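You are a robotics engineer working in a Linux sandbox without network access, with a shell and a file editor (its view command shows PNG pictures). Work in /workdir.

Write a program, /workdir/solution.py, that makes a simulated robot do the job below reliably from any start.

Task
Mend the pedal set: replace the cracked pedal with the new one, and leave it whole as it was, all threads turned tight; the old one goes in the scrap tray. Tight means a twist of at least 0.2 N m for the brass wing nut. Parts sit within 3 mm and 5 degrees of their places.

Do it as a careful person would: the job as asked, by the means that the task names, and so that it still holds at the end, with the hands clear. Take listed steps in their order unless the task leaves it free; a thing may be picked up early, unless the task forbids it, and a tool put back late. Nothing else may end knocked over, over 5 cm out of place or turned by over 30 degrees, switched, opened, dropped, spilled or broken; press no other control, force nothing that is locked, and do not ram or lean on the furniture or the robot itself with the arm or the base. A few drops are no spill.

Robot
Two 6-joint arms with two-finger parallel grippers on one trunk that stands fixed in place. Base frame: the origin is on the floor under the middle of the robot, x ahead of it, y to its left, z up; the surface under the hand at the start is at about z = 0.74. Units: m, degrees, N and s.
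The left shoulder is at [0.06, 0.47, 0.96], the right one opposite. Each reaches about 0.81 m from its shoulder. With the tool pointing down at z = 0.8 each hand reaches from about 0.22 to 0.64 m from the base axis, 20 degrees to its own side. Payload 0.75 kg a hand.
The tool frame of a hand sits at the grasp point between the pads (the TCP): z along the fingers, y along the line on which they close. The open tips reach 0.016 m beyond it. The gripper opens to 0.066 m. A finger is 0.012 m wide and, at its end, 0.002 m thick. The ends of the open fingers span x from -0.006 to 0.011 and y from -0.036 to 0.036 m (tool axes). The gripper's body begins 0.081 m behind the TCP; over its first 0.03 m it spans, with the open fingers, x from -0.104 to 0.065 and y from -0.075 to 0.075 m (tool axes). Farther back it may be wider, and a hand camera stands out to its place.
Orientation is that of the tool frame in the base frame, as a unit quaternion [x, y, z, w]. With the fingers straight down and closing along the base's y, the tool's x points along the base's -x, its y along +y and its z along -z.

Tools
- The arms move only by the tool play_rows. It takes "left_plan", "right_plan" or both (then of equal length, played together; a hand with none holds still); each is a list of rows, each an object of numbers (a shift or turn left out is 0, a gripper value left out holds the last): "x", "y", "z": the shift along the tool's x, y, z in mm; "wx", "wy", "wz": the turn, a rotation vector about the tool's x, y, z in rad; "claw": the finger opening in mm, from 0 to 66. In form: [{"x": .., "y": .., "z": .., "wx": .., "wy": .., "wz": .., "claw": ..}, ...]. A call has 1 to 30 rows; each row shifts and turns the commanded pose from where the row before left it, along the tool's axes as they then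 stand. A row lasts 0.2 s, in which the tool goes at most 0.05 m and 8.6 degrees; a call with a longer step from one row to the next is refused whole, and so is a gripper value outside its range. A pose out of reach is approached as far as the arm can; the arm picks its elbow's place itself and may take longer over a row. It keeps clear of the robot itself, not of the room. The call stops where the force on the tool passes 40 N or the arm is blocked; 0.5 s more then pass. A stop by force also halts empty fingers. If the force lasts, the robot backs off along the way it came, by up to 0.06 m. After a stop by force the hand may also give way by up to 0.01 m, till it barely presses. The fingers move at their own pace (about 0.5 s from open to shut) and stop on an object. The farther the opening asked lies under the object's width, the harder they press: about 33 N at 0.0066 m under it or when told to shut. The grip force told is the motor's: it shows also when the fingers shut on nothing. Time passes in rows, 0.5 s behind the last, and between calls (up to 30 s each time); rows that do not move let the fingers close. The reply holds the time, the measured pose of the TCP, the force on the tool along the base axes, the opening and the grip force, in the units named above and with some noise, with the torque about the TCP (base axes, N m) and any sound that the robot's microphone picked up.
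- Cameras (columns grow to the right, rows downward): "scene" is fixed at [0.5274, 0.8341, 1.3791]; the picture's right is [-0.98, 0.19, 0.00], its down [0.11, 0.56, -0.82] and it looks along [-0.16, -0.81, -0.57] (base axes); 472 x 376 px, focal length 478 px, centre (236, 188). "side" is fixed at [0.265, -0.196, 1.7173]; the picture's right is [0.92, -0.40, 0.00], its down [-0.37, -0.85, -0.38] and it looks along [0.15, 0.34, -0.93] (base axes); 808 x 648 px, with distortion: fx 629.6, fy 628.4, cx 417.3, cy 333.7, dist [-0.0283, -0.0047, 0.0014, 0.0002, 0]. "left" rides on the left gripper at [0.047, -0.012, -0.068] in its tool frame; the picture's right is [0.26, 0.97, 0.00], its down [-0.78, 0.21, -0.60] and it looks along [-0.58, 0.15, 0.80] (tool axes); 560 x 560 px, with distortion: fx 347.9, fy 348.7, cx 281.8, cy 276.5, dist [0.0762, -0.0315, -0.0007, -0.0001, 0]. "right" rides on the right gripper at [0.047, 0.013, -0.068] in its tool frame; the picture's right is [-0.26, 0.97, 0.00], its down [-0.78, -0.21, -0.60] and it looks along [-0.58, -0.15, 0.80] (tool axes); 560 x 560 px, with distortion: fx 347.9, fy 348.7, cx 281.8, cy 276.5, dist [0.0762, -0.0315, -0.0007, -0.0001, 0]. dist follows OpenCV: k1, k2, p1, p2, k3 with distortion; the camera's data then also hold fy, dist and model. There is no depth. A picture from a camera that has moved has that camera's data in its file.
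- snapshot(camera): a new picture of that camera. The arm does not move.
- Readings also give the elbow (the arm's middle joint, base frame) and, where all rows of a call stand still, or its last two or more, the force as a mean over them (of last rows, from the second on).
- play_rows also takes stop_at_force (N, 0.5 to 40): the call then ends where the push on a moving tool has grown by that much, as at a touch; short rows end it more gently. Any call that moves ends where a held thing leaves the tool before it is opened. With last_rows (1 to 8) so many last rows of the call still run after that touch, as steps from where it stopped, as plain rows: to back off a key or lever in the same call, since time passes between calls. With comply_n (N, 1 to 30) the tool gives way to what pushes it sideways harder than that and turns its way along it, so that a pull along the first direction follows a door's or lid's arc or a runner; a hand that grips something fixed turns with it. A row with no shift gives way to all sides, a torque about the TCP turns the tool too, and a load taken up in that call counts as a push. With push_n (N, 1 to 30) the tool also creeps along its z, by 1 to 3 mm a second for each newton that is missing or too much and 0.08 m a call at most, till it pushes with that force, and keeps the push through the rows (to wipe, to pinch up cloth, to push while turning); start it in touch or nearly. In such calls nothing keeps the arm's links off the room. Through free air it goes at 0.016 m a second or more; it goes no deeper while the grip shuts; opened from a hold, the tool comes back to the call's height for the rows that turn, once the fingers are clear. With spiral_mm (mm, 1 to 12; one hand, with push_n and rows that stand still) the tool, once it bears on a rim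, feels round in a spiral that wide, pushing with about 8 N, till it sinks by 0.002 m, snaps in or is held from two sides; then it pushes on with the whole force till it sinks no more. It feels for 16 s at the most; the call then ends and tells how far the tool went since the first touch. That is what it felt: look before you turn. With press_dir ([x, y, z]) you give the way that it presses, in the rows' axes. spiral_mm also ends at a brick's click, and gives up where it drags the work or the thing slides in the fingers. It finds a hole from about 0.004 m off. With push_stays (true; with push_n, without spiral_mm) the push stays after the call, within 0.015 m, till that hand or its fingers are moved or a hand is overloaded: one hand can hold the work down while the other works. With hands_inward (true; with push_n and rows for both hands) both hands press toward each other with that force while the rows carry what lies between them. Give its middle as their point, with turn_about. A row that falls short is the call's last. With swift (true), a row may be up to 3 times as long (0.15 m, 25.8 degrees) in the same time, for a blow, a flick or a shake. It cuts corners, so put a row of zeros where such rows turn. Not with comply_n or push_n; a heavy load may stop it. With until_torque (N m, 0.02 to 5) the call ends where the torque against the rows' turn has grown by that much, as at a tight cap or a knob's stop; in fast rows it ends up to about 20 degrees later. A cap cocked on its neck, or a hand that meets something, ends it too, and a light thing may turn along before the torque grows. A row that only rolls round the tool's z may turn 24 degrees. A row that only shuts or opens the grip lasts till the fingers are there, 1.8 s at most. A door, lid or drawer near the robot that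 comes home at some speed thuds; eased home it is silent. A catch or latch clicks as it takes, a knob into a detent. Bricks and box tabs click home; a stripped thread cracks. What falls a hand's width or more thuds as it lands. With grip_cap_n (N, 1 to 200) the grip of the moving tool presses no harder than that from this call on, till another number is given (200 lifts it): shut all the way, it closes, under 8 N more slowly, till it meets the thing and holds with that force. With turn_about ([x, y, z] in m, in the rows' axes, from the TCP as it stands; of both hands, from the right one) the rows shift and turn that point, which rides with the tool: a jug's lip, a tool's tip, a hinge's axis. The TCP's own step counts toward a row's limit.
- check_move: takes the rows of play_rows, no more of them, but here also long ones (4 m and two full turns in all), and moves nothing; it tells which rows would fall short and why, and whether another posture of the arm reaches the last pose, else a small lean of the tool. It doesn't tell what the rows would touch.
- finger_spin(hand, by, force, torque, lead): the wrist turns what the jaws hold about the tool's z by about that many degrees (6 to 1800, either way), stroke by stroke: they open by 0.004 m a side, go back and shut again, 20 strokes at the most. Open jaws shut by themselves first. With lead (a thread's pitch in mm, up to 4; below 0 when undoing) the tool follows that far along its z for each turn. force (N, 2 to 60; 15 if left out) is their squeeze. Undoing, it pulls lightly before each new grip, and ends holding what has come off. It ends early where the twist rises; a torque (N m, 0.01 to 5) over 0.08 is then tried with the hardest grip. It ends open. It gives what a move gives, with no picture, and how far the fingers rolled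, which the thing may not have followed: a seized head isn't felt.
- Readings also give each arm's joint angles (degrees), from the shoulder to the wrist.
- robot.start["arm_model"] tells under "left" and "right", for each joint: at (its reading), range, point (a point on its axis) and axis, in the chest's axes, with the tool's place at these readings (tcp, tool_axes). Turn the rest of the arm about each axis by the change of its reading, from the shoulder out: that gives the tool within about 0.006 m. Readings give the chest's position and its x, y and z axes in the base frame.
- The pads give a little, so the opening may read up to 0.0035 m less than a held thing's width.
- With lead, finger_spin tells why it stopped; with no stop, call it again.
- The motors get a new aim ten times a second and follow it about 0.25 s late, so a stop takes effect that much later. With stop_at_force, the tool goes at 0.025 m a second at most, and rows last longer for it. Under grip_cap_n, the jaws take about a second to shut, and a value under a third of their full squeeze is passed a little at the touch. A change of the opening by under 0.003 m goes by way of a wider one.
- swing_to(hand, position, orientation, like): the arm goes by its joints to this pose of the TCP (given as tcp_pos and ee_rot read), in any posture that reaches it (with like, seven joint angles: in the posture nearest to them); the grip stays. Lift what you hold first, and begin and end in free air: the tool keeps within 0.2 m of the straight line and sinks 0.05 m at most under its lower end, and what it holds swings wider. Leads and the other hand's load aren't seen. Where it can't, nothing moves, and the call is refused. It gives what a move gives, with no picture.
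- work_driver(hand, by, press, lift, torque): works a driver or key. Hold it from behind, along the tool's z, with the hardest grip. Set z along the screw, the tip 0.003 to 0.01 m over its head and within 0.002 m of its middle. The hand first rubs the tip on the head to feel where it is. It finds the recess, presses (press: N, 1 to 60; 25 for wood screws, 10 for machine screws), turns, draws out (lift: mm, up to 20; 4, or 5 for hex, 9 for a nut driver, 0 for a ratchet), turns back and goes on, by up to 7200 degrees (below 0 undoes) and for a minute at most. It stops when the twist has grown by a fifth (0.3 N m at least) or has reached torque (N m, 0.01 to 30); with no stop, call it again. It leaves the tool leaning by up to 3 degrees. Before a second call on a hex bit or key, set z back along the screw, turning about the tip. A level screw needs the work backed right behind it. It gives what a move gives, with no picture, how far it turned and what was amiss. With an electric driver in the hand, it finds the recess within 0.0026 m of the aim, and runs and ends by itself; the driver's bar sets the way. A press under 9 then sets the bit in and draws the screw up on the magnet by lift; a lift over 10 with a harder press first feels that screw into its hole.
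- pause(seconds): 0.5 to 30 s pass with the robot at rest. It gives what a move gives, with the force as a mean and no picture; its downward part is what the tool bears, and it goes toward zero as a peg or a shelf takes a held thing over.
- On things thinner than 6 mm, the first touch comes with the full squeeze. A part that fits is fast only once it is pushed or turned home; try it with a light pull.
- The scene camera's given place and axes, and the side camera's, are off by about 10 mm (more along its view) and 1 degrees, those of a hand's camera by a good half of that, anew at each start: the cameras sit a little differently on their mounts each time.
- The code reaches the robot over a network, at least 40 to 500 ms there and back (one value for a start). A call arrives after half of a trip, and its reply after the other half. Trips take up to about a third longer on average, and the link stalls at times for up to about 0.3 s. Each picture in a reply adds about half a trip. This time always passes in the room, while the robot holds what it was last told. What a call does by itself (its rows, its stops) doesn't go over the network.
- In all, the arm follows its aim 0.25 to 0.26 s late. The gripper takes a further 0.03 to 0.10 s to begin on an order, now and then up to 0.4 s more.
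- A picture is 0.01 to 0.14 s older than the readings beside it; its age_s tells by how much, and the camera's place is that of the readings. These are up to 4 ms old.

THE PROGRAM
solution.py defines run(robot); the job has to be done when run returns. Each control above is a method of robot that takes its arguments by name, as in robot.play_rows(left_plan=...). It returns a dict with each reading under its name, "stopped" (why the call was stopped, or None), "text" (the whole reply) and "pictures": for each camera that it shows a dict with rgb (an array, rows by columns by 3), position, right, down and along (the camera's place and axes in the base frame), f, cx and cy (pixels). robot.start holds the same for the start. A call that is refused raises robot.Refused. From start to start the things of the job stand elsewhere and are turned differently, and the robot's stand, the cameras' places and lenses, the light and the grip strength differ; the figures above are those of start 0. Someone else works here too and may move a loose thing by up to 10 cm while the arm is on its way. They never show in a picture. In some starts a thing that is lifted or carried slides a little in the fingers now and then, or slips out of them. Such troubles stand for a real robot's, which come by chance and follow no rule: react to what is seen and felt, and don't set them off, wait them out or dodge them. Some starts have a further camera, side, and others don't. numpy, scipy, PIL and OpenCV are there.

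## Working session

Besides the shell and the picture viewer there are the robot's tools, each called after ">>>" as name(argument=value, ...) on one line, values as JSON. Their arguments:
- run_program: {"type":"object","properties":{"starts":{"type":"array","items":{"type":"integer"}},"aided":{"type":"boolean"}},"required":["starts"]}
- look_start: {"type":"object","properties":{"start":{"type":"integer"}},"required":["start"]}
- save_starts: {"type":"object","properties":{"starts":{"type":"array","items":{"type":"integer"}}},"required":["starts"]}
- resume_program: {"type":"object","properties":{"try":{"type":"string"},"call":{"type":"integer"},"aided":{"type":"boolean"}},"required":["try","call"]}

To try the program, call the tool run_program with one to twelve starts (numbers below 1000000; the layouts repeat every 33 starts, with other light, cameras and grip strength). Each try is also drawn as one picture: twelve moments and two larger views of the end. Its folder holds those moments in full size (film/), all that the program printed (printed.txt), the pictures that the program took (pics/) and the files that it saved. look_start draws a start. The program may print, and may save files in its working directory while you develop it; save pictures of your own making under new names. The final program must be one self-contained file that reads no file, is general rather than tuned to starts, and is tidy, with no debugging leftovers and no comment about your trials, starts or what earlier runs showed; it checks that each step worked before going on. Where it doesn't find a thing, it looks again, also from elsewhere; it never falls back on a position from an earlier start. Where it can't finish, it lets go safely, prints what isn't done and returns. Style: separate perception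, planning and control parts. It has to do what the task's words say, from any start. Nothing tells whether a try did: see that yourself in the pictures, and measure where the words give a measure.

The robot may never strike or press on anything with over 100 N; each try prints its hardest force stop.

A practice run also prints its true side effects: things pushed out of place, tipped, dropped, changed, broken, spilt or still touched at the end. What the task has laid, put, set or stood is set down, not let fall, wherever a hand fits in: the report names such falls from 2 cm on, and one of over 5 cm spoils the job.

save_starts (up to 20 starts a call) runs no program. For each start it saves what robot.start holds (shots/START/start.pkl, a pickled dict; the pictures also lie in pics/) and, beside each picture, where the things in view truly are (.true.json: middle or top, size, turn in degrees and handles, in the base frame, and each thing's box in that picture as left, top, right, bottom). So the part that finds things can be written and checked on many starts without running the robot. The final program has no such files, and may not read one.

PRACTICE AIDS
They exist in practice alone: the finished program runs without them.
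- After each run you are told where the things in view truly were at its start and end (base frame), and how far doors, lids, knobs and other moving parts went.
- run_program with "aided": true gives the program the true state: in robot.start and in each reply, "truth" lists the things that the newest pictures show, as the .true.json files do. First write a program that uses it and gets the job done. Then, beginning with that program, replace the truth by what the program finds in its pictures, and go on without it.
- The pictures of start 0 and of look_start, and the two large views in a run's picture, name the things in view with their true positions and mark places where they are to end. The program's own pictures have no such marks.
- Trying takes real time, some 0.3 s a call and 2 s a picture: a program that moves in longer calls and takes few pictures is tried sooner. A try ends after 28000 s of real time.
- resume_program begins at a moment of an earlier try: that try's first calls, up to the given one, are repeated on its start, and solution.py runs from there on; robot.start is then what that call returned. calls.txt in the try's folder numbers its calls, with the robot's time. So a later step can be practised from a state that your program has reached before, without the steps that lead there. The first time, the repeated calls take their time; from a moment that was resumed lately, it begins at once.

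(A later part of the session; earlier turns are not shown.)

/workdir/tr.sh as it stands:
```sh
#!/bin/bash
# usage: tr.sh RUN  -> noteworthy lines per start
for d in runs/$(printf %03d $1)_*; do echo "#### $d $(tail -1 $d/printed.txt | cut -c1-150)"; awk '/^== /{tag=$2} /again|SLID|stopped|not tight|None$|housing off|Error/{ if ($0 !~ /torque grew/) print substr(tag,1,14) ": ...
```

```bash
cd /workdir; cat src/n_skills.py
```

```text
# ======================================================================================
# Control: looking, taking and laying down
# ======================================================================================

CARRY_HEIGHT = BENCH + STUD_TOP + 0.012


class Hands:
    """Both arms, and what they can do with any of the things."""

    def __init__(self, robot):
        self.scene = Scene()
        self.arms = {hand: Arm(robot, hand) for hand in ("left", "right")}
        self.calibrated = set()
        self.early_views = []           # kept until the two arms agree on where things are
        for hand, arm in self.arms.items():
            view = View(robot.start["pictures"][hand])
            view.joints, view.width = arm.joints, arm.width
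            arm.mount = find_mount(hand, [view], arm.width)[0]
            arm.lens = arm.settle(view)

    def park(self, arm):
        T = downward([0.3, arm.chain.shoulder[1], 1.0])
        if norm((T - arm.pose)[:3, 3]) > 0.03:
            arm.travel(T, BENCH + 0.19)

    def use(self, hand):
        """The arm, with the other one out of its way."""
        self.park(self.arms["left" if hand == "right" else "right"])
        return self.arms[hand]

    def look(self, arm, T=None):
        """A view, from T if that is given; it also tells how a held thing now sits."""
        if T is not None:
            arm.travel(T)
            if not arm.load and arm.width < OPEN - 0.003:
                arm.claw(OPEN)
        view = arm.look()
        view.front = self.scene.bench.front
        if arm.load:
            arm.held = find_held(view, self.scene.kind(arm.load), arm.held)
            hide(view, KINDS[arm.load].shape, view.tool @ arm.held)
        if self.early_views is None:
            self.scene.bench.note(view)
        else:
            self.early_views.append((arm, view))
        return view

    def seek(self, arm, name):
        """Find a thing that stands on the bench."""
        if not self.spot(arm, name):
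            raise Stuck(f"the {name} is not to be found")
        return self.scene.poses[name]

    def spot(self, arm, name):
        """Look for a thing on the bench, where it was or else anywhere in the zone; True if found."""
        kind, guess = self.scene.kind(name), self.scene.poses.get(name)
        jitter = STEADY if arm.hand in self.calibrated else SHAKY
        turn = rad(80) if guess is not None and name in ("housing", "cover") else np.pi
        if guess is None and (seen := find(arm.lens, kind, jitter=SHAKY)):
            guess = seen.pose
        patch = np.array(list(product((-0.13, 0.13), (-0.13, 0.0, 0.13), [0.0])))
        stations = sorted((np.array([0.45, y, BENCH]) for y in (-0.26, -0.03, 0.2)),
                          key=lambda p: abs(p[1] - (arm.chain.shoulder[1] / 2 if guess is None
                                                    else guess[1, 3])))
        aimed = guess is not None
        for _ in range(7):
            if not aimed and not stations:
                break
            points = (apply(guess, kind.shape.corners).reshape(-1, 3) if aimed
                      else stations.pop(0) + patch)
            distance = 0.17 if kind is NUT and aimed else 0.29
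            seen = None
            for T in islice(overviews(arm, points, distance), 2):
                seen = find(self.look(arm, T), kind, guess, 0.13 if aimed else 0.25, turn, jitter,
                            self.scene.twins(name))
                if seen:
                    break
            if DEBUG: print(' seek', name, aimed, seen and (seen.pose[:2, 3] * 1e3, '%.1f' % np.degrees(yaw_of(seen.pose)), '%.2f' % seen.whole))
            if seen and (seen.whole > 0.85 or aimed and norm((seen.pose - guess)[:2, 3]) < 0.02):
                self.scene.poses[name] = seen.pose
                self.scene.bench.claim(kind.shape, seen.pose)
                return True
            aimed, guess = seen is not None, seen.pose if seen else guess
        return False

    def search(self, arm, name, near):
        """Look round about a pose for a part that may lie anyhow and on anything; True if found."""
        def views_of(points, distance, count):
            views = [self.look(arm, T) for T in islice(overviews(arm, points, distance), count)]
            for view, twin in product(views, scene.twins(name)):
                hide(view, kind.shape, twin)
            return views

        scene, kind = self.scene, KINDS[name]
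        patch = plane_grid((-0.1, -0.1), (0.11, 0.11), 0.1, BENCH + 0.03).reshape(-1, 3)
        views = views_of(patch + [*near[:2, 3], 0], 0.29, 3)
        pose = find_fallen(views, kind, near, 0.12) if views else None
        if pose is not None and kind is NUT:
            views += views_of(apply(pose, kind.shape.corners).reshape(-1, 3), 0.17, 2)
            pose = find_fallen(views, kind, pose, 0.02)
        if pose is not None:
            scene.note_fallen(name, pose)
        return pose is not None

    def find_again(self, arm, name, last):
        """See where a part has come to lie that was last known to be at a pose."""
        scene = self.scene
        scene.forget(name)
        if self.search(arm, name, last):
            return
        scene.poses[name] = upright(last)
        if self.spot(arm, name):
            last = scene.poses[name]
            if KINDS[name] is not NUT or self.search(arm, name, last):
                return
        for aside in circle(0.15, 6):
            if self.search(self.use("left" if last[1, 3] + aside[1] > 0 else "right"), name,
                           shift(*aside) @ last):
                return
        raise Stuck(f"the {name} is not to be found")

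    def locate(self, name):
        """Look anew where a loose part lies."""
        arm, last = self.use(HAND_FOR[name]), self.scene.poses[name]
        if lies_flat(last) and not self.spot(arm, name):
            self.find_again(arm, name, last)

    def calibrate(self, arm, name):
        """Learn the camera's mount and the joints' offsets from views all round a thing."""
        kind = self.scene.kind(name)
        for _ in range(3):
            guess = self.seek(arm, name)
            views = [self.look(arm, T) for T in calibration_views(arm, apply(guess, [0, 0, 0.04]))]
            if len(views) < 4:
                break
            arm.mount = find_mount(arm.hand, views, arm.width)[0]
            result = find_offsets(arm.chain, arm.mount, arm.offsets,
                                  [arm.settle(view) for view in views], kind, guess)
            if result:
                arm.offsets, self.scene.poses[name] = result
                self.calibrated.add(arm.hand)
                return [arm.settle(view) for view in views]
        raise Stuck(f"the {arm.hand} hand's camera gives no steady view of the {name}")

    def agree(self, name, seen_by):
        """Let both arms see one thing, and set their first joints' offsets so that they agree.

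        `seen_by` tells for each thing which hand has found it.
        """
        scene, arms = self.scene, self.arms
        right = self.seek(self.use("right"), name)
        left = self.seek(self.use("left"), name)
        turns = first_joint_offsets([arms["left"].chain, arms["right"].chain], [left, right])
        if turns is None:
            raise Retry(f"the hands do not agree where the {name} is")
        moves = {}
        for hand, turn in zip(("left", "right"), turns):
            before = arms[hand].pose
            arms[hand].offsets[0] += turn
            moves[hand] = arms[hand].pose @ inv(before)
        for thing, hand in {**seen_by, name: "left"}.items():
            scene.poses[thing] = moves[hand] @ scene.poses[thing]

    def map_bench(self):
        """Find the bench's front edge, and begin the map of the bench with the views so far."""
        scene, arm = self.scene, self.use("left")
        strip = np.array(list(product((0.2, 0.33), (0.0, 0.15, 0.3), [BENCH])))
        further = overviews(arm, strip, 0.29)
        while not (front := front_edge([arm.settle(view) for arm, view in self.early_views])):
            if (T := next(further, None)) is None:
                raise Stuck("the edge of the bench is not to be found")
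            self.look(arm, T)
        scene.bench = BenchMap(front)
        for shape, pose in scene.things():
            scene.bench.claim(shape, pose)
        for _, view in self.early_views:
            view.front = front
            scene.bench.note(view)
        self.early_views = None

    def sight(self, view, name, guess):
        """The exact pose of a thing in a close view, if it is about where it was, or None."""
        kind = self.scene.kind(name)
        if name == "housing":
            pose, fit = track([view], kind.shape, guess, (20, 12, 8, 5, 3, 2))
            if DEBUG: print('  track share %.2f n %d' % (fit.share, fit.count), fit.x * 1e3, fit.spread * 1e3)
            return pose if fit.share > 0.6 and fit.count > 30 else None
        if name in self.scene.holds or not lies_flat(guess):
            pose, fit = track_freely([view], kind.shape.plain(), guess, 0.001, (12, 8, 5, 3, 2))
            if DEBUG: print('  track freely %.2f n %d' % (fit.share, fit.count), fit.x * 1e3, fit.spread * 1e3)
            return pose if fit.share > 0.5 and fit.count > 20 else None
        seen = find(view, kind, guess, 0.02, rad(12))
        if DEBUG and seen: print('  recheck', name, untwist(inv(guess) @ seen.pose)[[0, 1, 5]] * 1e3)
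        return seen.pose if seen and apart(seen.pose, guess) < 0.012 + 0.03 * (kind is NUT) else None

    def still_there(self, arm, name):
        """Look from close by whether a thing rests where it was, and note its exact place."""
        scene = self.scene
        whole = "housing" if name in scene.seated else name
        for _ in range(3):
            view, guess = self.look(arm), scene.poses[whole]
            if (pose := self.sight(view, whole, guess)) is None:
                break
            scene.poses[whole] = pose
            if norm((pose - guess)[:2, 3]) < 0.0025:
                break
        if pose is None and whole != "housing" and (name in scene.holds or not lies_flat(guess)):
            raise Lost(arm, name, guess)
        if pose is None:
            hover, width = arm.pose, arm.width
            if not self.spot(arm, whole) or norm(
                    untwist(inv(guess) @ scene.poses[whole]) * [1, 1, 1, 0.1, 0.1, 0.1]) > 0.006:
                return False
            arm.claw(min(width, OPEN))
            arm.travel(hover)
        return name == whole or KINDS[name] is not NUT or self.nut_as_known(arm, view, name)

    def nut_as_known(self, arm, view, name):
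        """Note exactly how a nut sits on its stud; True if its wings point the way they did."""
        scene, guess = self.scene, self.scene.pose(name)
        pose = find_seated_nut(view, guess)
        if pose is None or norm((pose - scene.place(name))[:2, 3]) > 0.005:
            raise Lost(arm, name, guess)
        scene.askew[name] = inv(scene.place(name)) @ pose
        return abs(yaw_of(inv(guess) @ pose)) < rad(15)

    def reach_round(self, arm, name, grip):
        """Bring the open fingers round a thing."""
        arm.claw(self.scene.kind(name).opening)
        arm.travel(raised(self.scene.pose(name) @ grip, HOVER))
        if not self.still_there(arm, name):
            raise Retry(f"the {name} was not where it had been")
        T = self.scene.pose(name) @ grip
        arm.go(raised(T, 0.022), within=0.0012)
        arm.strain[:] = 0
        arm.go(T, step=0.006)
        if not arm.stopped and arm.miss(T) < 0.008:
            arm.go(T, within=0.001, step=0.006)
        if DEBUG: print('  reach', name, untwist(inv(T) @ arm.pose) * 1e3)
        if arm.stopped or arm.miss(T) > 0.004:
            arm.blocked += [T] * (name not in self.scene.seated)
            arm.relax()
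            arm.go(raised(T, HOVER), step=0.02)
            raise Retry(f"the fingers do not get round the {name}")

    def pinch(self, arm, name):
        """Shut the fingers, and make sure that the thing is between them."""
        if arm.resistance(0) > 0.003:
            arm.relax()
        arm.claw(0)
        arm.strain[:] = 0
        if DEBUG > 1: print('  width', arm.width)
        if arm.stopped or abs(arm.width - self.scene.kind(name).width) > 0.003:
            self.let_go(arm, name)
            if name in self.scene.holds:
                raise Lost(arm, name, self.scene.poses[name])
            raise Retry(f"the fingers did not get the {name}")

    def grasp(self, arm, name, grip):
        self.reach_round(arm, name, grip)
        self.pinch(arm, name)
        held, wanted = inv(arm.pose) @ self.scene.pose(name), inv(grip)
        arm.held = shift(held[0, 3] - wanted[0, 3], 0, held[2, 3] - wanted[2, 3]) @ wanted
        if (KINDS[name] is not NUT and name not in self.scene.seated
                and held_elsewhere(arm.look(), KINDS[name], arm.held)):
            self.let_go(arm, name)
            raise Retry(f"the {name} was moved as the fingers came")
        arm.load = name

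    def let_go(self, arm, name):
        arm.claw(np.clip(arm.width + 0.012, self.scene.kind(name).opening, OPEN))
        arm.go(raised(arm.pose, HOVER), step=0.02)

    def lift(self, arm):
        """Lift what is held straight up, until it is above all else."""
        self.scene.forget(arm.load)
        arm.go(raised(arm.pose, CARRY_HEIGHT - arm.load_bottom), step=0.01)
        self.look(arm)
        self.ease_up(arm, CARRY_HEIGHT)

    def ease_up(self, arm, z):
        """Raise the held part by small steps and keep it level, so that it does not bind."""
        for _ in range(12):
            pose = arm.load_pose
            if arm.load_bottom > z - 0.007:
                return
            goal = level(*pose[:3, 3], yaw_of(pose)) if tilt_of(pose) < rad(12) else pose
            arm.bring(raised(goal, min(0.01, z - arm.load_bottom)), step=0.003)
            if DEBUG: print('   ease', (arm.load_pose - pose)[:3, 3] * 1e3, arm.force)
            if arm.resistance(0) > 0.012:
                arm.relax()
            self.look(arm)
        name = arm.load
        arm.relax()
        self.let_go(arm, name)
        raise Stuck(f"the {name} has jammed")

    def carry(self, arm, pose):
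        """Bring the held thing to a pose, high enough on the way."""
        T = pose @ inv(arm.held)
        bottom = apply(pose, KINDS[arm.load].shape.points)[:, 2].min()
        arm.travel(T, CARRY_HEIGHT + T[2, 3] - bottom, 0.018)

    def lay(self, arm, pose):
        name = arm.load
        self.carry(arm, raised(pose, 0.03))
        self.look(arm)
        arm.bring(raised(pose, 0.008), within=0.0015, step=0.01)
        arm.bring(raised(pose, -0.0005), step=0.003)
        if arm.load_pose[2, 3] - pose[2, 3] > 0.002:
            arm.bring(raised(pose, -0.0005), step=0.003)
        if DEBUG: print('  lay', name, untwist(inv(pose) @ arm.load_pose) * 1e3, arm.force)
        self.scene.poses[name] = pose
        self.let_go(arm, name)

    def move(self, arm, name, grip, goal):
        self.grasp(arm, name, grip)
        self.lift(arm)
        self.lay(arm, goal)

    def slide(self, arm, name, grip, route, within=0.004):
        """Slide a thing over the bench along a route that begins where it lies."""
        def holding(pose):
            T = pose @ inv(arm.held)
            return raised(T, arm.pose[2, 3] - T[2, 3])

        self.grasp(arm, name, grip)
        off = inv(route[0]) @ self.scene.poses[name]
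        way = [pose @ blend(off, np.eye(4), k / len(route)) for k, pose in enumerate(route[1:], 2)]
        for part in np.array_split(way, (len(way) + 1) // 2):
            arm.go_by([holding(pose) for pose in part], step=0.008)
            if DEBUG > 1: print('   slide', untwist(inv(part[-1]) @ arm.load_pose) * 1e3, arm.force, np.degrees(arm.strain), arm.width)
        square, back = arm.held, unit((route[-2] - route[-1])[:3, 3])
        for sweeps_left in range(4, -1, -1) if name == "housing" else ():
            arm.held = inv(arm.pose) @ find_dragged(arm.look(), HOUSING, arm.load_pose)
            if DEBUG: print('  slid', name, untwist(inv(route[-1]) @ arm.load_pose) * 1e3, arm.force, arm.width, arm.resistance(0))
            if (apart(arm.load_pose, route[-1]) < within or not sweeps_left
                    or abs(yaw_of(inv(square) @ arm.held)) > rad(6)):
                break
            run_up = 0.75 * RUN_IN + 2 * min(arm.resistance(0), 0.02)
            arm.go_by([shift(*(run_up * back)) @ holding(route[-1]), holding(route[-1])], step=0.008)
        self.scene.poses[name] = upright(arm.load_pose)
        arm.relax()
        self.let_go(arm, name)

    def withdraw(self, arm):
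        """Draw back a hand that has lost its part."""
        arm.relax()
        arm.claw(np.clip(arm.width, 0.012, OPEN))
        arm.go(raised(arm.pose, HOVER), step=0.02)
```

```bash
cd /workdir; cat src/r_job.py src/o_fitting.py
```

```text
# ======================================================================================
# The job
# ======================================================================================


class Job:
    def __init__(self, robot):
        self.hands = Hands(robot)
        self.scene = self.hands.scene
        self.home = self.work = None
        self.spots = {}

    def steps(self):
        """What is to be done, in order: each step in words, as a method and its arguments."""
        return [("find the things", self.survey),
                ("draw the pedal set and the new pedal within reach", self.arrange),
                ("find room for the parts", self.choose_spots),
                *((f"take off the {name}", self.take_off, name)
                  for name in ("left nut", "right nut", "cover", "bar")),
                ("put the cracked pedal in the scrap tray", self.scrap_pedal),
                *((f"put in the {name}", self.put_in, name) for name in ("new pedal", "bar", "cover")),
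                *((f"screw on the {name}", self.fasten, name) for name in ("left nut", "right nut")),
                ("slide the pedal set back to where it stood", self.restore)]

    def attempt(self, step, *arguments):
        for _ in range(8):
            try:
                return step(*arguments)
            except Retry as trouble:
                reason = str(trouble)
                print(f"again: {reason}")
                self.scene.holds.clear()
                if isinstance(trouble, Lost):
                    if DEBUG: self.lost = (trouble.arm, trouble.name, trouble.last); checkpoint(trouble.arm.robot, self, 'drop%d' % trouble.arm.robot.n)
                    self.hands.withdraw(trouble.arm)
                    self.hands.find_again(trouble.arm, trouble.name, trouble.last)
        raise Stuck(reason)

    def survey(self):
        hands, scene = self.hands, self.scene
        views = hands.calibrate(hands.use("left"), "housing")
        scene.poses["housing"] = right_way_round(views, scene.poses["housing"])
        dull = [slot for view in views for slot in dull_slots(view, scene.poses["housing"])]
        if len(dull) > 2 and SLOT not in dull:
            raise Stuck("the new pedal is not a spare for the cracked one")
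        hands.calibrate(hands.use("right"), "tray")
        hands.seek(hands.use("right"), "new pedal")
        shared = min(("new pedal", "housing"), key=lambda name: abs(scene.poses[name][1, 3]))
        self.attempt(hands.agree, shared, {"housing": "left", "tray": "right", "new pedal": "right"})
        hands.map_bench()
        self.home, self.work = scene.poses["housing"], work_pose(scene, hands.arms["right"])
        if DEBUG: print(' front', scene.bench.front, 'work', self.work[:2, 3] * 1e3)

    def move_housing(self, goal, within):
        """Slide the closed housing to the goal by the cover's handle."""
        hands, scene = self.hands, self.scene
        for _ in range(3):
            start = scene.poses["housing"]
            if apart(start, goal) < within:
                return
            route, gap = best_route(scene.bench, start, goal, scene.things("housing"))
            stations = [(pose, []) for pose in (start, route[len(route) // 2], route[-4], goal)]
            choices = list(grips(HOUSING, (0, -10, 10, -20, 20), (0, -8, 8)))
            for hand, arm in hands.arms.items():
                if (grip := choose_grip(arm, HOUSING, choices, stations)[1]) is not None:
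                    break
            else:
                raise Stuck("the housing is out of reach")
            if DEBUG: print(' route gap', gap, len(route), hand)
            hands.slide(hands.use(hand), "housing", grip, route, 0.8 * within)
            hands.still_there(arm, "housing")
            if DEBUG: print(' housing off', untwist(inv(goal) @ scene.poses["housing"]) * 1e3)
        if apart(scene.poses["housing"], goal) > 0.012:
            raise Retry("the housing has not got to its place")

    def usual_grip(self, name, pose, others, clearance=0.003):
        """The grip by which a part's own hand can bring it from a pose to its place, or None."""
        kind = KINDS[name]
        choices = nut_grips(ON) if kind is NUT else grips(kind, flip_cost=3 * (kind is PEDAL))
        stations = [(pose, others)] + [(self.work @ self.scene.seat(name), [])] * (kind is not NUT)
        return choose_grip(self.hands.arms[HAND_FOR[name]], kind, choices, stations, clearance)[1]

    def fetch(self, name, route=()):
        """Get a loose part to lie where it is easy to take, off the housing's route; True if so."""
        hands, scene, kind = self.hands, self.scene, KINDS[name]
        swept = [(scene.kind("housing").shape, pose) for pose in route]
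        spots = [self.spots[name][0] @ turn for turn in (np.eye(4), HALF_TURN)] if name in self.spots else []
        for _ in range(7):
            if name not in scene.seated:
                hands.locate(name)
            if name in scene.seated:
                return True
            pose, later = scene.poses[name], scene.things(name) + swept
            room = scene.bench.distance_from(swept)[scene.bench.footprint([(kind.shape, pose)]) > 0]
            if (lies_flat(pose) and room.min(initial=1) > 0.007
                    and self.usual_grip(name, pose, later) is not None):
                return True
            if tilt_of(pose) < rad(15 if kind is NUT else 45):
                plan = plan_lift(scene, hands.arms, name, spots,
                                 lambda goal: self.usual_grip(name, goal, later, 0.005) is not None)
                if plan:
                    if DEBUG: print(' lift', plan[0], untwist(inv(kind.grip) @ plan[1]), plan[2][:2, 3], np.degrees(yaw_of(plan[2])))
                    hands.move(hands.use(plan[0]), name, *plan[1:])
                    continue
            if kind is NUT and (plan := plan_righting(scene, hands.arms, name)):
                hand, scene.holds[name], grip, goal = plan
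                if DEBUG: print(' righting', hand, plan[1] is WINGS, np.degrees([tilt_of(pose), tilt_of(goal), tilt_of(pose @ grip), tilt_of(goal @ grip)]), goal[:3, 3] * 1e3)
                hands.move(hands.use(hand), name, grip, goal)
                scene.holds.clear()
                hands.find_again(hands.arms[hand], name, goal)
            elif lies_flat(pose) and (plan := plan_slide(scene, hands.arms, name)):
                if DEBUG: print(' draw', plan[0], untwist(inv(kind.grip) @ plan[1]), plan[2][-1][:2, 3], np.degrees(yaw_of(plan[2][-1])))
                hands.slide(hands.use(plan[0]), name, *plan[1:])
            else:
                break
        return False

    def arrange(self):
        """Bring the new pedal and the housing to where the hands work best."""
        hands, scene = self.hands, self.scene
        plan = (scene.bench, scene.poses["housing"], self.work)
        route, _ = best_route(*plan, scene.things("housing", "new pedal"))
        fetched = self.fetch("new pedal", route)
        if not fetched and best_route(*plan, scene.things("housing"))[1] < 0.003:
            raise Stuck("the new pedal is in the way and out of reach")
        self.move_housing(self.work, 0.006)
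        hands.calibrate(hands.use("right"), "housing")
        if not self.fetch("new pedal", [scene.poses["housing"]]):
            raise Stuck("the new pedal is out of reach")

    def choose_spots(self):
        """Choose where on the bench the parts wait."""
        hands, scene = self.hands, self.scene
        left = hands.use("left")
        patch = np.array(list(product((0.28, 0.45, 0.6), (0.12, 0.24, 0.36), [BENCH])))
        for T in islice(overviews(left, patch, 0.3), 2):
            hands.look(left, T)
        hands.seek(left, "housing")
        pedal = scene.poses["new pedal"]
        grip = self.usual_grip("new pedal", pedal, scene.things("new pedal"), 0.001)
        fingers = [] if grip is None else [apply(pedal @ grip, hand_points(PEDAL.opening))]
        for clearance in (0.011, 0.005):
            self.spots = plan_spots(scene, hands.arms, ("cover", "bar", "left nut", "right nut"),
                                    scene.things(), fingers, clearance)
            if self.spots:
                if DEBUG: print(' spots', clearance, [(n, s[0][:2, 3], round(np.degrees(yaw_of(s[0])))) for n, s in self.spots.items()])
                return
        raise Stuck("there is no room for the parts")

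    def set_aside(self, arm):
        """Lay the held part on its spot, the way round that suits the hand."""
        spot, grip = self.spots[arm.load]
        if yaw_of(inv(grip) @ inv(arm.held)) ** 2 > (np.pi / 2) ** 2 and KINDS[arm.load] is not COVER:
            spot = spot @ HALF_TURN
        self.hands.lay(arm, spot)

    def take_off(self, name):
        hands, scene = self.hands, self.scene
        spot, grip = self.spots[name]
        if name not in scene.seated:
            self.make_ready(name)
        arm = hands.use(HAND_FOR[name])
        if name not in scene.seated:
            if norm((scene.poses[name] - spot)[:2, 3]) < 0.006:
                return
            hands.grasp(arm, name, self.usual_grip(name, scene.poses[name], scene.things(name)))
        elif KINDS[name] is NUT:
            unscrew(hands, arm, name)
        else:
            hands.grasp(arm, name, grip)
        hands.lift(arm)
        self.set_aside(arm)

    def scrap_plan(self, name):
        """The grip that takes a pedal from where it is into the tray, and its pose there."""
        scene, plans = self.scene, []
        others = [] if name in scene.seated else scene.things(name, "tray")
        for yaw in (np.pi / 2, -np.pi / 2):
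            inside = scene.poses["tray"] @ level(0, 0, TRAY_FLOOR, yaw) @ shift(-0.0065, 0.03)
            stations = [(scene.pose(name), others), (inside, scene.things(name, "tray"))]
            choices = grips(PEDAL, (0, -10, 10, -20, 20), flip_cost=1)
            plans.append((*choose_grip(self.hands.arms["right"], PEDAL, choices, stations), inside))
        return min(plans, key=lambda plan: plan[0])[1:]

    def scrap_pedal(self):
        hands, scene, name = self.hands, self.scene, "old pedal"
        arm = hands.use("right")
        tray = hands.seek(arm, "tray")
        hands.seek(arm, "housing")
        if name not in scene.seated:
            hands.locate(name)
            if self.scrap_plan(name)[0] is None:
                self.make_ready(name)
        grip, inside = self.scrap_plan(name)
        if grip is None:
            raise Stuck("the tray is out of reach")
        hands.grasp(hands.use("right"), name, grip)
        hands.lift(arm)
        hands.carry(arm, at_height(inside, CARRY_HEIGHT - BENCH))
        if not is_below(hands.look(arm), TRAY, tray):
            self.fit(arm)
            raise Retry("the tray was not where it had been")
        hands.lay(arm, inside)

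    def fit(self, arm):
        name = arm.load
        if not insert(self.hands, arm, np.eye(4)):
            raise Stuck(f"the {name} does not go in")
        self.hands.let_go(arm, name)

    def make_ready(self, name):
        if not self.fetch(name):
            raise Stuck(f"the {name} cannot be taken from where it lies")

    def put_in(self, name):
        hands, scene = self.hands, self.scene
        if name not in scene.seated:
            hands.seek(hands.use(HAND_FOR[name]), "housing")
            self.make_ready(name)
        if name in scene.seated:
            return
        arm, pose = hands.use(HAND_FOR[name]), scene.poses[name]
        hands.grasp(arm, name, self.usual_grip(name, pose, scene.things(name)))
        hands.lift(arm)
        start = thread_start(arm, scene.place(name)) if KINDS[name] is NUT else np.eye(4)
        if not insert(hands, arm, start):
            hands.lay(arm, pose)
            raise Retry(f"the {name} does not go in")
        hands.let_go(arm, name)

    def fasten(self, name):
        self.put_in(name)
        screw_on(self.hands, self.hands.use(HAND_FOR[name]), name)

    def restore(self):
        self.hands.seek(self.hands.use("left"), "housing")
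        self.move_housing(self.home, 0.0022)

    def clear_hands(self):
        """Set down what is still held, let go, and draw both hands back."""
        hands, scene = self.hands, self.scene
        for arm in hands.arms.values():
            if arm.load not in (None, "housing"):
                try:
                    hands.lift(arm)
                    pose = upright(arm.load_pose)
                    hands.lay(arm, next(places(scene.bench, arm, KINDS[arm.load], scene.things(),
                                               pose, yaw_of(pose) + SQUARE_YAWS), pose))
                except Lost as trouble:
                    print(f"Besides, {trouble}.")
            arm.load = None
            arm.relax()
            arm.claw(min(arm.width + 0.015, OPEN))
            hands.park(arm)


def run(robot):
    job = Job(robot)
    steps = job.steps()
    try:
        while steps:
            job.attempt(*steps[0][1:])
            steps.pop(0)
    except (Stuck, robot.Refused) as trouble:
        print(f"Stopped: {trouble}. Not done: {'; '.join(step[0] for step in steps)}.")
    job.clear_hands()


# ======================================================================================
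# Control: fitting parts into the housing
# ======================================================================================

# For each kind of part: the narrow places on its way down, each as the height over the bench at
# which it may catch and that at which it is through; and the points of its underside that may.
OVER_STUD = ((STUD_TOP, STUD_TOP - 0.003),)
GATES = {PEDAL: (((RIM_TOP, 0.053), (0.0435, 0.037)), [[0, -0.06, 0], [0, 0.06, 0]]),
         BAR: (OVER_STUD, [[-STUD_X, 0, 0], [STUD_X, 0, 0]]),
         COVER: (OVER_STUD, [[-STUD_X, PIVOT_Y, 0], [STUD_X, PIVOT_Y, 0]]),
         NUT: (OVER_STUD, [[0, 0, 0]])}
SEARCH = np.vstack([np.zeros((2, 2)), circle(0.0012, 6)[[0, 3, 1, 4, 2, 5]]])


def at_height(pose, height):
    return raised(pose, BENCH + height - pose[2, 3])


def load_height(arm):
    return arm.load_pose[2, 3] - BENCH


def aim(hands, arm):
    """With the part over its place, see anew how it is held and where the housing is."""
    scene, view = hands.scene, hands.look(arm)
    if arm.load != "cover":
        pose, fit = track([view], scene.kind("housing").shape, scene.poses["housing"], (8, 5, 3, 2))
        if DEBUG: print('  aim track share %.2f n %d' % (fit.share, fit.count), fit.x * 1e3, fit.spread * 1e3)
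        if fit.share > 0.6 and fit.count > 30:
            scene.poses["housing"] = pose
    if KINDS[arm.load] is NUT and (off := find_stud(view, scene.place(arm.load))) is not None:
        scene.poses["housing"] = shift(*off) @ scene.poses["housing"]


def rub(arm, goal, radius):
    """Move the part once round the goal, bearing lightly on what it has met."""
    T = at_height(goal, load_height(arm) - 0.001) @ inv(arm.held)
    arm.go_by([shift(*step) @ T for step in [*circle(radius, 8), (0, 0)]])


def peck(arm, goal, catch, through):
    """Lower the part at the goal, and where it catches rub it lightly round; True if it went."""
    arm.bring(at_height(goal, catch + 0.003), within=0.0007, step=0.004)
    if DEBUG: print('   above', untwist(inv(at_height(goal, catch)) @ arm.load_pose) * 1e3)
    arm.strain[:] = 0
    arm.bring(at_height(goal, through - 0.002), step=0.002)
    for radius in (0.0015, 0.0025):
        if DEBUG: print('     at', untwist(inv(at_height(goal, catch)) @ arm.load_pose) * 1e3, arm.force)
        if load_height(arm) >= through:
            rub(arm, goal, radius)
    if load_height(arm) >= through:
        arm.relax()
    return load_height(arm) < through


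def swing_in(hands, arm, goal, catch, ends):
    """Make sure that a long part has not caught at one end; swing that end until it drops in."""
    span, depth, swings = norm(np.subtract(*ends)), 0.0075, [0.0045, 0.0035, 0.0025, 0.0025]
    while True:
        arm.bring(at_height(goal, catch - depth), step=0.002)
        hands.look(arm)
        heights = apply(arm.load_pose, ends)[:, 2] - BENCH - catch
        if DEBUG: print('   ends', heights * 1e3, arm.force)
        if heights.max() < -0.007 or not swings:
            return heights.max() < -0.007
        if np.ptp(heights) < 0.006 and depth < 0.011:
            depth = 0.011
            continue
        pivot, turn = shift(*ends[heights.argmin()]), swings.pop() / span
        arm.go_by([at_height(goal, catch - 0.006) @ pivot @ level(0, 0, 0, side * turn)
                   @ inv(pivot) @ inv(arm.held) for side in (0, 1, -1, 0)], step=0.0006)


def lower_home(arm, goal):
    """Lower a part that is in its guides to the goal, or as far as it goes easily."""
    radii = [0.0025, 0.0015]
    for _ in range(12):
        left, before = arm.load_pose[2, 3] - goal[2, 3], arm.pose
        if left < 0.001:
            break
        step = min(left + 0.0015, 0.01 if left < 0.03 else 0.005)
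        arm.go(raised(before, -step), step=0.003)
        if DEBUG: print('   down %.1f' % (1e3 * (arm.load_pose[2, 3] - goal[2, 3])), arm.force)
        if before[2, 3] - arm.pose[2, 3] < max(0.0005, step - 0.005, step / 4):
            if left < 0.004 or not radii:
                break
            rub(arm, goal, radii.pop())


def insert(hands, arm, offset):
    """Bring the held part to a pose `offset` from its place; True if it got there."""
    scene, name = hands.scene, arm.load
    gates, points = GATES[KINDS[name]]
    over = gates[0][0] + (0.034 if KINDS[name] is NUT else 0.016)

    def passes(gate):
        return (any(peck(arm, shift(*aside) @ seat, *gate) for aside in SEARCH)
                and (gate != gates[0] or len(points) == 1 or swing_in(hands, arm, seat, gate[0], points)))

    hands.carry(arm, at_height(scene.place(name) @ offset, over))
    for _ in range(3):
        aim(hands, arm)
        seat = scene.place(name) @ offset
        if all(map(passes, gates)):
            lower_home(arm, seat)
            hands.look(arm)
            off = apply(arm.load_pose, points) - apply(seat, points)
            if DEBUG: print('   home', off.ravel() * 1e3)
            if off[:, 2].mean() < 0.004 and off[:, 2].max() < 0.006 and abs(off[:, :2]).max() < 0.0065:
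                scene.seated.add(name)
                scene.askew[name] = offset
                return True
        hands.ease_up(arm, BENCH + over)
    return False
```

```bash
cd /workdir; cat src/e_hand_eye.py; grep -n "def calibration_views" -A28 src/h_planning.py; python3 t35.py 36:29 survey | tail -5; cat t35.py; cat vv.py; ./tr.sh 36
```

```text
# ======================================================================================
# Perception: finding the cameras on the hands, and the joints' true zero
# ======================================================================================


def find_mount(hand, views, width):
    """Where the hand's camera truly sits (camera to tool), from the open fingers' outline."""
    meant, shape = camera_mount(hand), finger_shape(width)
    for view in views:
        view.clear()
    points, _, normal, _ = shape.outline(views[0], inv(meant))
    steps = np.arange(-0.02, 0.0201, 0.001)
    moves = np.stack(np.meshgrid(steps, steps, steps[::2]), -1).reshape(-1, 3)
    uv = views[0].pixels(apply(inv(meant), points)[None] - moves[:, None])
    bright = np.mean([np.log(view.image.max(2) + 8) for view in views], 0)
    bright = cv2.GaussianBlur(bright, (0, 0), 2.5)
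    inside = sample(views[0].free, uv)
    step = np.clip(sample(bright, uv + 5 * normal) - sample(bright, uv - 5 * normal), -0.3, 0.6)
    score = (step * inside).sum(1) / np.maximum(inside.sum(1), 60)

    def mount(x):
        return meant @ twist(x)

    fit = refine(views, shape, lambda x, view: inv(mount(x)),
                 np.r_[moves[score.argmax()], 0, 0, 0], [0.007] * 3 + [0.007] * 3,
                 mean=np.zeros(6), jitter=(1e-6, 1e-6))
    return mount(fit.x), fit


def hide_fingers(view, mount, width):
    for side in (-1, 1):
        _, far, near = finger_edges(width, side)
        t = np.linspace(0, 1, 12)[:, None]
        far = view.pixels(apply(inv(mount), far[0] + 1.1 * t * (far[1] - far[0])))
        near = view.pixels(apply(inv(mount), near[0] + 1.5 * t * (near[1] - near[0])))
        border = [[2500 * side, near[-1, 1]], [2500 * side, 3000], [far[-1, 0], 3000]]
        view.hide(np.vstack([far[::-1], near, border]))


# How far each joint may be from its reading; the first one only turns the arm's whole world.
OFFSET_SPREAD = rad([0.01, 0.4, 0.5, 1.5, 1.5, 2.5])


def find_offsets(chain, mount, known, views, kind, guess):
    """The joints' offsets from their readings, from views of one thing on the bench, or None."""
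    def standing(x):
        return level(x[6], x[7], BENCH, x[8])

    def place(x, view):
        return inv(chain.forward(view.joints + x[:6]) @ mount) @ standing(x)

    def misfit(x):
        return np.concatenate([(x[:6] - known) / OFFSET_SPREAD]
                              + [untwist(inv(seen.placing) @ place(x, view))
                                 / np.repeat([0.002, 0.012], 3) for view, seen in sightings])

    sightings = [(view, find(view, kind, guess, 0.06, rad(16), SHAKY)) for view in views]
    sightings = [(view, seen) for view, seen in sightings if seen]
    if len(sightings) < 4:
        return None
    mean = np.r_[known, guess[:2, 3], yaw_of(guess)]
    start = least_squares(misfit, mean, loss="soft_l1", x_scale=0.01).x
    fit = refine(views, kind.shape, place, start, np.r_[OFFSET_SPREAD, 1, 1, 1],
                 (10, 7, 5, 3, 2), mean=mean)
    if DEBUG: print('  offsets', len(sightings), np.degrees(start[:6]), np.degrees(fit.x[:6]), np.degrees(fit.spread[:6]), np.array(fit.shares))
    return (fit.x[:6], standing(fit.x)) if min(fit.shares) > 0.6 else None


def first_joint_offsets(chains, poses):
    """The turns of the two arms' first joints that make them agree on a thing's pose, or None."""
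    point, spread = poses[0][:3, 3], np.array([0.0015, 0.0015, 0.012])
    effects = [np.r_[np.cross(chain.axes[0], point - chain.points[0])[:2], chain.axes[0][2]]
               for chain in chains]
    A = np.c_[effects[0], -effects[1]] / spread[:, None]
    b = np.r_[(poses[1] - poses[0])[:2, 3], yaw_of(inv(poses[0]) @ poses[1])] / spread
    turns = np.linalg.solve(A.T @ A + np.eye(2) / rad(0.8) ** 2, A.T @ b)
    if DEBUG: print('  first joints', np.degrees(turns), b, A @ turns - b)
    return turns if norm(A @ turns - b) < 3 and abs(turns).max() < rad(3) else None


77:def calibration_views(arm, target, count=6):
78-    """The viewpoints that tell most about the joints' offsets, in a handy order."""
79-    def knowledge(T):
80-        _, J = arm.chain.forward(arm.solve(T), True)
81-        turn = J[3:]
82-        move = J[:3] + np.cross(turn.T, target - T[:3, 3]).T
83-        J = np.c_[np.r_[move, turn], np.eye(6)[:, [0, 1, 5]]] / np.repeat([0.0006, 0.003], 3)[:, None]
84-        return J.T @ J
85-
86-    choices = list(viewpoints(arm, target, (0.24, 0.3), (0, 14, 26), (-16, 0, 16)))
87-    choices = [T for T in choices[::max(1, len(choices) // 90)] if arm.margin(T) > 0.012]
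88-    gains = [knowledge(T) for T in choices]
89-    known, picked = np.diag(np.r_[OFFSET_SPREAD, 1, 1, 1] ** -2.0), []
90-    while gains and len(picked) < count:
91-        k = int(np.argmax([np.linalg.slogdet(known + gain)[1] for gain in gains]))
92-        known = known + gains.pop(k)
93-        picked.append(choices.pop(k))
94-    picked.sort(key=lambda T: arm.solve(T)[5])
95-    return picked if arm.joints[5] < 0 else picked[::-1]
96-
97-
98-def grips(kind, pitches=(0,), leans=(0,), alongs=(0.0,), flip_cost=0.0):
99-    """Ways to hold a thing, each with its cost: the tool's pose in the thing's frame."""
100-    pads = shift(z=FINGER_TIP - 0.004)
101-    lowest = apply(kind.grip, hand_points(kind.opening))[:, 2].min()
102-    for flip, pitch, lean, along in product((0, 1), pitches, leans, alongs):
103-        turn = rotation([0, 0, flip * np.pi]) @ rotation([0, rad(pitch), 0])
104-        grip = kind.grip @ shift(along) @ pads @ frame(turn @ rotation([rad(lean), 0, 0])) @ inv(pads)
105-        sunk = lowest - apply(grip, hand_points(kind.opening))[:, 2].min()
0 3 | 1 5 | 2 7 | 3 9 | 4 12 | 5 14 | 6 16 | 7 19 | 8 21 | 9 23 | 10 25 | 11 27 | 12 29 | 13 31 | 14 33 | 15 35 | 16 37 | 17 39 | 18 42 | 19 44 | 20 46 | 21 48 | 22 50 | 23 52 | 24 54 | 25 56 | 26 58 | 27 60 | 28 61 | 29 62 | from dev import *
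import sys
run=sys.argv[1]; L=getlog(run)
for i,e in enumerate(L):
    if sys.argv[2] in e['tag']: print(i,e['n'],end=' | ')
# vv.py scale RUN:start idx... [RUN:start idx...]  -> v/m.png, with the fitted housing/held overlay omitted
from dev import *
import sys
ims=[]; z=float(sys.argv[1])
for a in sys.argv[2:]:
    if ':' in a: L=getlog(a); run=a
    else:
        e=L[int(a)]; im=cv2.resize(gam(e['pic']['rgb']),None,fx=z,fy=z,interpolation=cv2.INTER_AREA); cv2.putText(im,'%s %s n%d'%(run,a,e['n']),(4,14),0,.45,(0,255,0),1); ims.append(im)
save('v/m.png',montage(ims,max(1,int(1500/ims[0].shape[1]))))
#### runs/036_start16 done 976 t 1667
arrange:again: the new pedal was not where it had been
arrange: housing off [-1.    0.13  0.    0.    0.   -9.7 ]
put_in_newpeda:  held firm 0.54 44 [ 0.24  0.19 -1.64  0.78  1.34 -7.51] slid 0.76 67 [-7.7  -0.12  2.54 -0.39 63.79  1.77] SLID
put_in_newpeda:  held firm 0.70 62 [-0.01 -0.01 -1.67 -1.03  6.81  2.81] slid 0.92 77 [ 6.88  0.04 -2.61 -0.25 -2.33  1.89] SLID
fasten_leftnut: seek left nut True None
restore: housing off [-2.34  2.74  0.   -0.    0.   -1.38]
restore: housing off [ 0.55 -1.06  0.   -0.    0.    7.05]
strokes 12 12
#### runs/036_start19 done 881 t 1698
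arrange: housing off [ 1.42 -0.47  0.    0.    0.    3.47]
take_off_bar:  held firm 0.66 52 [-0.21  0.14 -0.04 -3.17 -4.23 -0.16] slid 0.88 76 [-7.69  0.17  0.84 -1.85 14.83 -1.89] SLID
put_in_newpeda:again: the new pedal was not where it had been
put_in_newpeda:  held firm 0.56 33 [-0.18  0.14 -0.95  0.48  0.85 -5.99] slid 0.72 33 [  5.77   0.27  -2.04   0.23 -13.49  -8.46] SLID
put_in_newpeda:  held firm 0.50 23 [-0.03  0.21  3.71  0.57  2.24 -7.73] slid 0.81 38 [-0.78 -0.17  5.65  0.38 55.    5.1 ] SLID
put_in_newpeda:  held firm 0.60 28 [-0.01 -0.04  0.02  0.22 -1.66  0.88] slid 0.76 44 [ -5.58   0.16   0.97  -0.01 -10.57  -9.46] SLID
restore: housing off [-0.97  1.24  0.   -0.   -0.    3.24]
strokes 12 12
#### runs/036_start23 done 1009 t 1620
arrange:  held firm 0.61 35 [  0.03  -0.41   4.66   0.84   1.04 -10.8 ] slid 0.88 52 [-2.35  0.03  7.37  0.83 10.67  2.98] SLID
arrange: housing off [  0.1   -0.58   0.     0.     0.   -11.25]
take_off_bar:  [453] stopped in row 6 (left hand): the held thing left the tool; the commanded pose is now the measured one
take_off_bar:again: the bar has slipped away
take_off_bar:  held firm 0.64 47 [-0.2   0.11 -3.06 -0.02 -4.22  0.54] slid 0.99 74 [ -0.71   0.06   1.56   0.34 -71.15  -3.71] SLID
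restore: housing off [-0.37 -0.24  0.   -0.   -0.    6.07]
strokes 12 13
#### runs/036_start24 done 1040 t 1699
arrange:  held firm 0.65 42 [-0.15 -0.1   0.19  1.66  0.73 -1.  ] slid 0.82 58 [-6.1  -0.34  3.67  0.79  1.   -3.18] SLID
arrange: housing off [-1.5   0.97  0.    0.    0.    5.19]
restore: housing off [-1.84  3.68  0.   -0.    0.    7.63]
restore: housing off [-1.25  2.6   0.   -0.    0.   30.03]
restore: housing off [-5.72  9.78  0.   -0.   -0.   60.94]
restore:again: the housing has not got to its place
restore: housing off [ 5.76 -7.79  0.   -0.    0.   -0.5 ]
restore: housing off [-0.12 -0.02  0.   -0.    0.   -2.82]
strokes 12 12
#### runs/036_start26 done 941 t 1478
arrange: housing off [  4.63  -6.23   0.     0.     0.   -19.87]
arrange: housing off [-1.46  1.03  0.    0.    0.    0.64]
put_in_newpeda:  held firm 0.53 38 [-0.01  0.   -0.13 -0.68  0.18 -0.06] slid 0.71 51 [ -3.81  -0.08   3.04   1.37 -12.1    0.42] SLID
put_in_newpeda:  held firm 0.52 37 [-0.01  0.09 -2.32  0.02  6.36 -8.46] slid 0.69 50 [-6.56  0.04 -2.02 -1.26 32.02 -1.65] SLID
put_in_newpeda:  held firm 0.37 26 [ -0.5    0.25  -2.08  -0.2    2.69 -10.43] slid 0.63 46 [-5.65 -0.02  0.64 -1.75 52.12  0.43] SLID
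fasten_leftnut: seek left nut True None
restore: housing off [-1.35  0.15 -0.   -0.    0.   -2.2 ]
strokes 12 12
#### runs/036_start27 done 901 t 1698
arrange:again: the new pedal was not where it had been
arrange: housing off [-0.3  -1.94  0.    0.    0.   -9.52]
restore: housing off [ 1.06 -0.7   0.   -0.   -0.   -0.4 ]
strokes 12 12
#### runs/036_start29 FAILED survey 60 Stuck("the right hand's camera gives no steady view of the tray")
strokes
#### runs/036_start30 done 970 t 1544
arrange: housing off [ 1.14 -3.24  0.    0.    0.   -2.93]
take_off_bar:  held firm 0.76 60 [-0.17 -0.06 -1.11  0.14  2.12 -1.96] slid 0.91 75 [-3.21 -0.05 -0.74 -0.65 12.48 -4.72] SLID
restore: housing off [  -2.74    2.76    0.      0.     -0.   -133.73]
restore: housing off [-0.01  1.39  0.    0.   -0.    4.54]
strokes 12 12
#### runs/036_start31 done 1227 t 1896
arrange: housing off [-2.15 -1.96  0.    0.    0.   -4.83]
put_in_newpeda:  held firm 0.57 40 [  0.01   0.25  -1.46   0.7    2.61 -12.2 ] slid 0.73 52 [-7.14  0.08  1.44  0.84 82.08 -0.14] SLID
put_in_newpeda:  held firm 0.40 29 [ 0.07 -0.03 -2.17 -0.52  2.88 -4.7 ] slid 0.81 58 [  0.21  -0.04  -2.74  -0.08 108.06   1.65] SLID
put_in_newpeda:  held firm 0.45 32 [-0.1  -0.1   0.77 -1.51  2.48 -2.68] slid 0.80 56 [  0.92  -0.03  -1.11   0.95 107.1    2.9 ] SLID
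put_in_newpeda:  held firm 0.33 23 [-0.14  0.01  2.26 -0.65  0.08 -0.8 ] slid 0.66 46 [ -2.8   -0.05   1.45   3.02 170.24   3.95] SLID
put_in_newpeda:  held firm 0.25 17 [ 0.08  0.    2.02  0.59 -0.99  0.52] slid 0.71 44 [ -4.73   0.07   3.28  -4.74 158.66  -7.24] SLID
put_in_newpeda:again: the new pedal does not go in
put_in_newpeda:again: the new pedal was moved as the fingers came
put_in_bar:again: the bar was not where it had been
put_in_bar:again: the fingers do not get round the bar
restore: housing off [-4.05  1.78  0.   -0.   -0.   11.06]
restore: housing off [-1.49  1.56  0.   -0.   -0.    4.11]
restore: housing off [ -1.23  -0.37   0.    -0.    -0.   -10.6 ]
strokes 12 12
#### runs/036_start32 done 988 t 1701
arrange:  held firm 0.74 53 [-0.14 -0.13 -0.26  1.33 -4.48 -2.1 ] slid 0.91 72 [ -5.77  -0.39   2.26   2.87 -13.39  -5.17] SLID
arrange: housing off [  1.81  -0.22   0.     0.     0.   -13.49]
take_off_bar:again: the fingers do not get round the bar
restore: housing off [-3.16  8.21  0.    0.   -0.    7.97]
restore: housing off [-0.76  1.33  0.    0.    0.   11.87]
restore: housing off [ 0.38  0.21  0.    0.    0.   12.47]
strokes 12 12
```

```bash
cd /workdir; python3 vv.py 0.66 36:29 9 10 11 12 13 14 15 22; awk '/^== put_in_newpedal/,/^== put_in_bar/' runs/036_start26/trace.txt | cut -c1-170
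```

```text
== put_in_newpedal call 446 t 650 cpu 36
 seek housing True (array([356.23,  27.49]), '-91.3', '0.95')
 seek new pedal True (array([ 458.26, -148.16]), '92.3', '1.00')
  recheck new pedal [-0.4  -2.65  3.76]
  recheck new pedal [-0.15  0.03  0.98]
  reach new pedal [ 0.05 -0.04  0.58  1.59 -3.27 -0.7 ]
  width 0.0159
  along near 0.83 60 far 0.65 32
  held firm 0.62 45 [-0.03  0.09 -1.48  1.1  -8.7  -0.58] slid 0.68 43 [  6.66   0.19  -2.28   0.91 -30.02  -4.04] 
   ease [-0.56  1.    7.56] [11.7 11.8 -8.3]
  held firm 0.61 44 [-0.1   0.05  0.04  1.11 -4.28 -1.26] slid 0.67 45 [  4.86   0.08   0.04   0.57 -25.12  -4.75] 
  held firm 0.53 38 [-0.01  0.   -0.13 -0.68  0.18 -0.06] slid 0.71 51 [ -3.81  -0.08   3.04   1.37 -12.1    0.42] SLID
  aim track share 0.73 n 43 [-0.28 -0.33 -0.22] [0.34 0.34 1.49]
   above [-0.77  0.55  4.3  -3.23  5.57 -2.11]
     at [ 0.93  0.32 -2.58  1.22  0.99 -3.29] [ 1.3  0.9 -0.4]
     at [ 1.21  0.1  -4.47  1.12 -5.07  0.6 ] [ -6.4 -12.4  -2.6]
  held firm 0.52 37 [-0.01  0.09 -2.32  0.02  6.36 -8.46] slid 0.69 50 [-6.56  0.04 -2.02 -1.26 32.02 -1.65] SLID
   ends [-8.12 -4.13] [-3.4 -6.9 -2.2]
  held firm 0.65 47 [-0.17  0.04 -0.11 -0.41  0.88 -1.08] slid 0.69 49 [  7.41   0.05  -0.44  -0.23 -17.16  -3.42] 
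   ends [-10.65  -9.96] [ -8.1 -12.   -2.3]
   above [-1.04  0.26  2.72  1.38  2.02  2.77]
     at [-1.26  1.06 -3.3   5.96  7.66  1.68] [0.2 1.1 0.3]
     at [ 0.41  1.99 -4.39  3.89  3.74 -2.31] [-1.1 -4.4 -2. ]
   above [-0.01 -0.52  4.14 -0.85 -1.83  4.99]
     at [-1.33  1.72  0.3   5.81  9.9   2.07] [ 0.8  1.4 10.7]
     at [-1.38  1.66  0.31  3.7   7.87 -1.72] [ -7.2 -13.2   5.7]
   above [ 0.71  0.21  3.11  5.37 -2.17  0.65]
     at [-1.39  1.26  0.41  3.65  8.06  0.36] [-4.  -6.4  4.5]
     at [-1.45  1.34  0.51  3.56  6.06  0.49] [ -7.  -12.1   1.7]
   above [-0.1   1.76  3.92  1.38  4.06  0.69]
     at [-0.38  1.23 -4.51  8.2   7.11 -4.77] [ 0.8  0.4 -0.4]
     at [ 0.79  1.84 -4.88  1.78 -0.12  3.74] [-4.1 -8.8 -1.5]
   above [ 0.13 -0.09  3.44 -2.65  6.18 -3.13]
     at [-0.3   1.56  0.41  3.52  4.06  2.52] [-5.6 -8.2  5.4]
     at [-0.36  1.72  0.4   7.47 -0.32  0.53] [ -7.3 -15.3   3.3]
   above [ 0.26  0.1   3.51  5.48 -2.41  0.44]
     at [ 0.02 -1.18  0.11  1.89  5.57 -2.21] [-4.4 -6.5  6.9]
     at [-0.21  0.66 -5.78  3.85 -2.55 -0.41] [ -5.1 -10.   -2.4]
   down 1.1 [ 1.9 -1.3  4. ]
   down 0.9 [-0.7 -3.9  8. ]
  held firm 0.37 26 [ -0.5    0.25  -2.08  -0.2    2.69 -10.43] slid 0.63 46 [-5.65 -0.02  0.64 -1.75 52.12  0.43] SLID
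   home [-3.83  0.42 -2.21 -4.03 -0.99  3.83]
CHECKPOINT 9 call 540
== put_in_bar call 540 t 774 cpu 41
```

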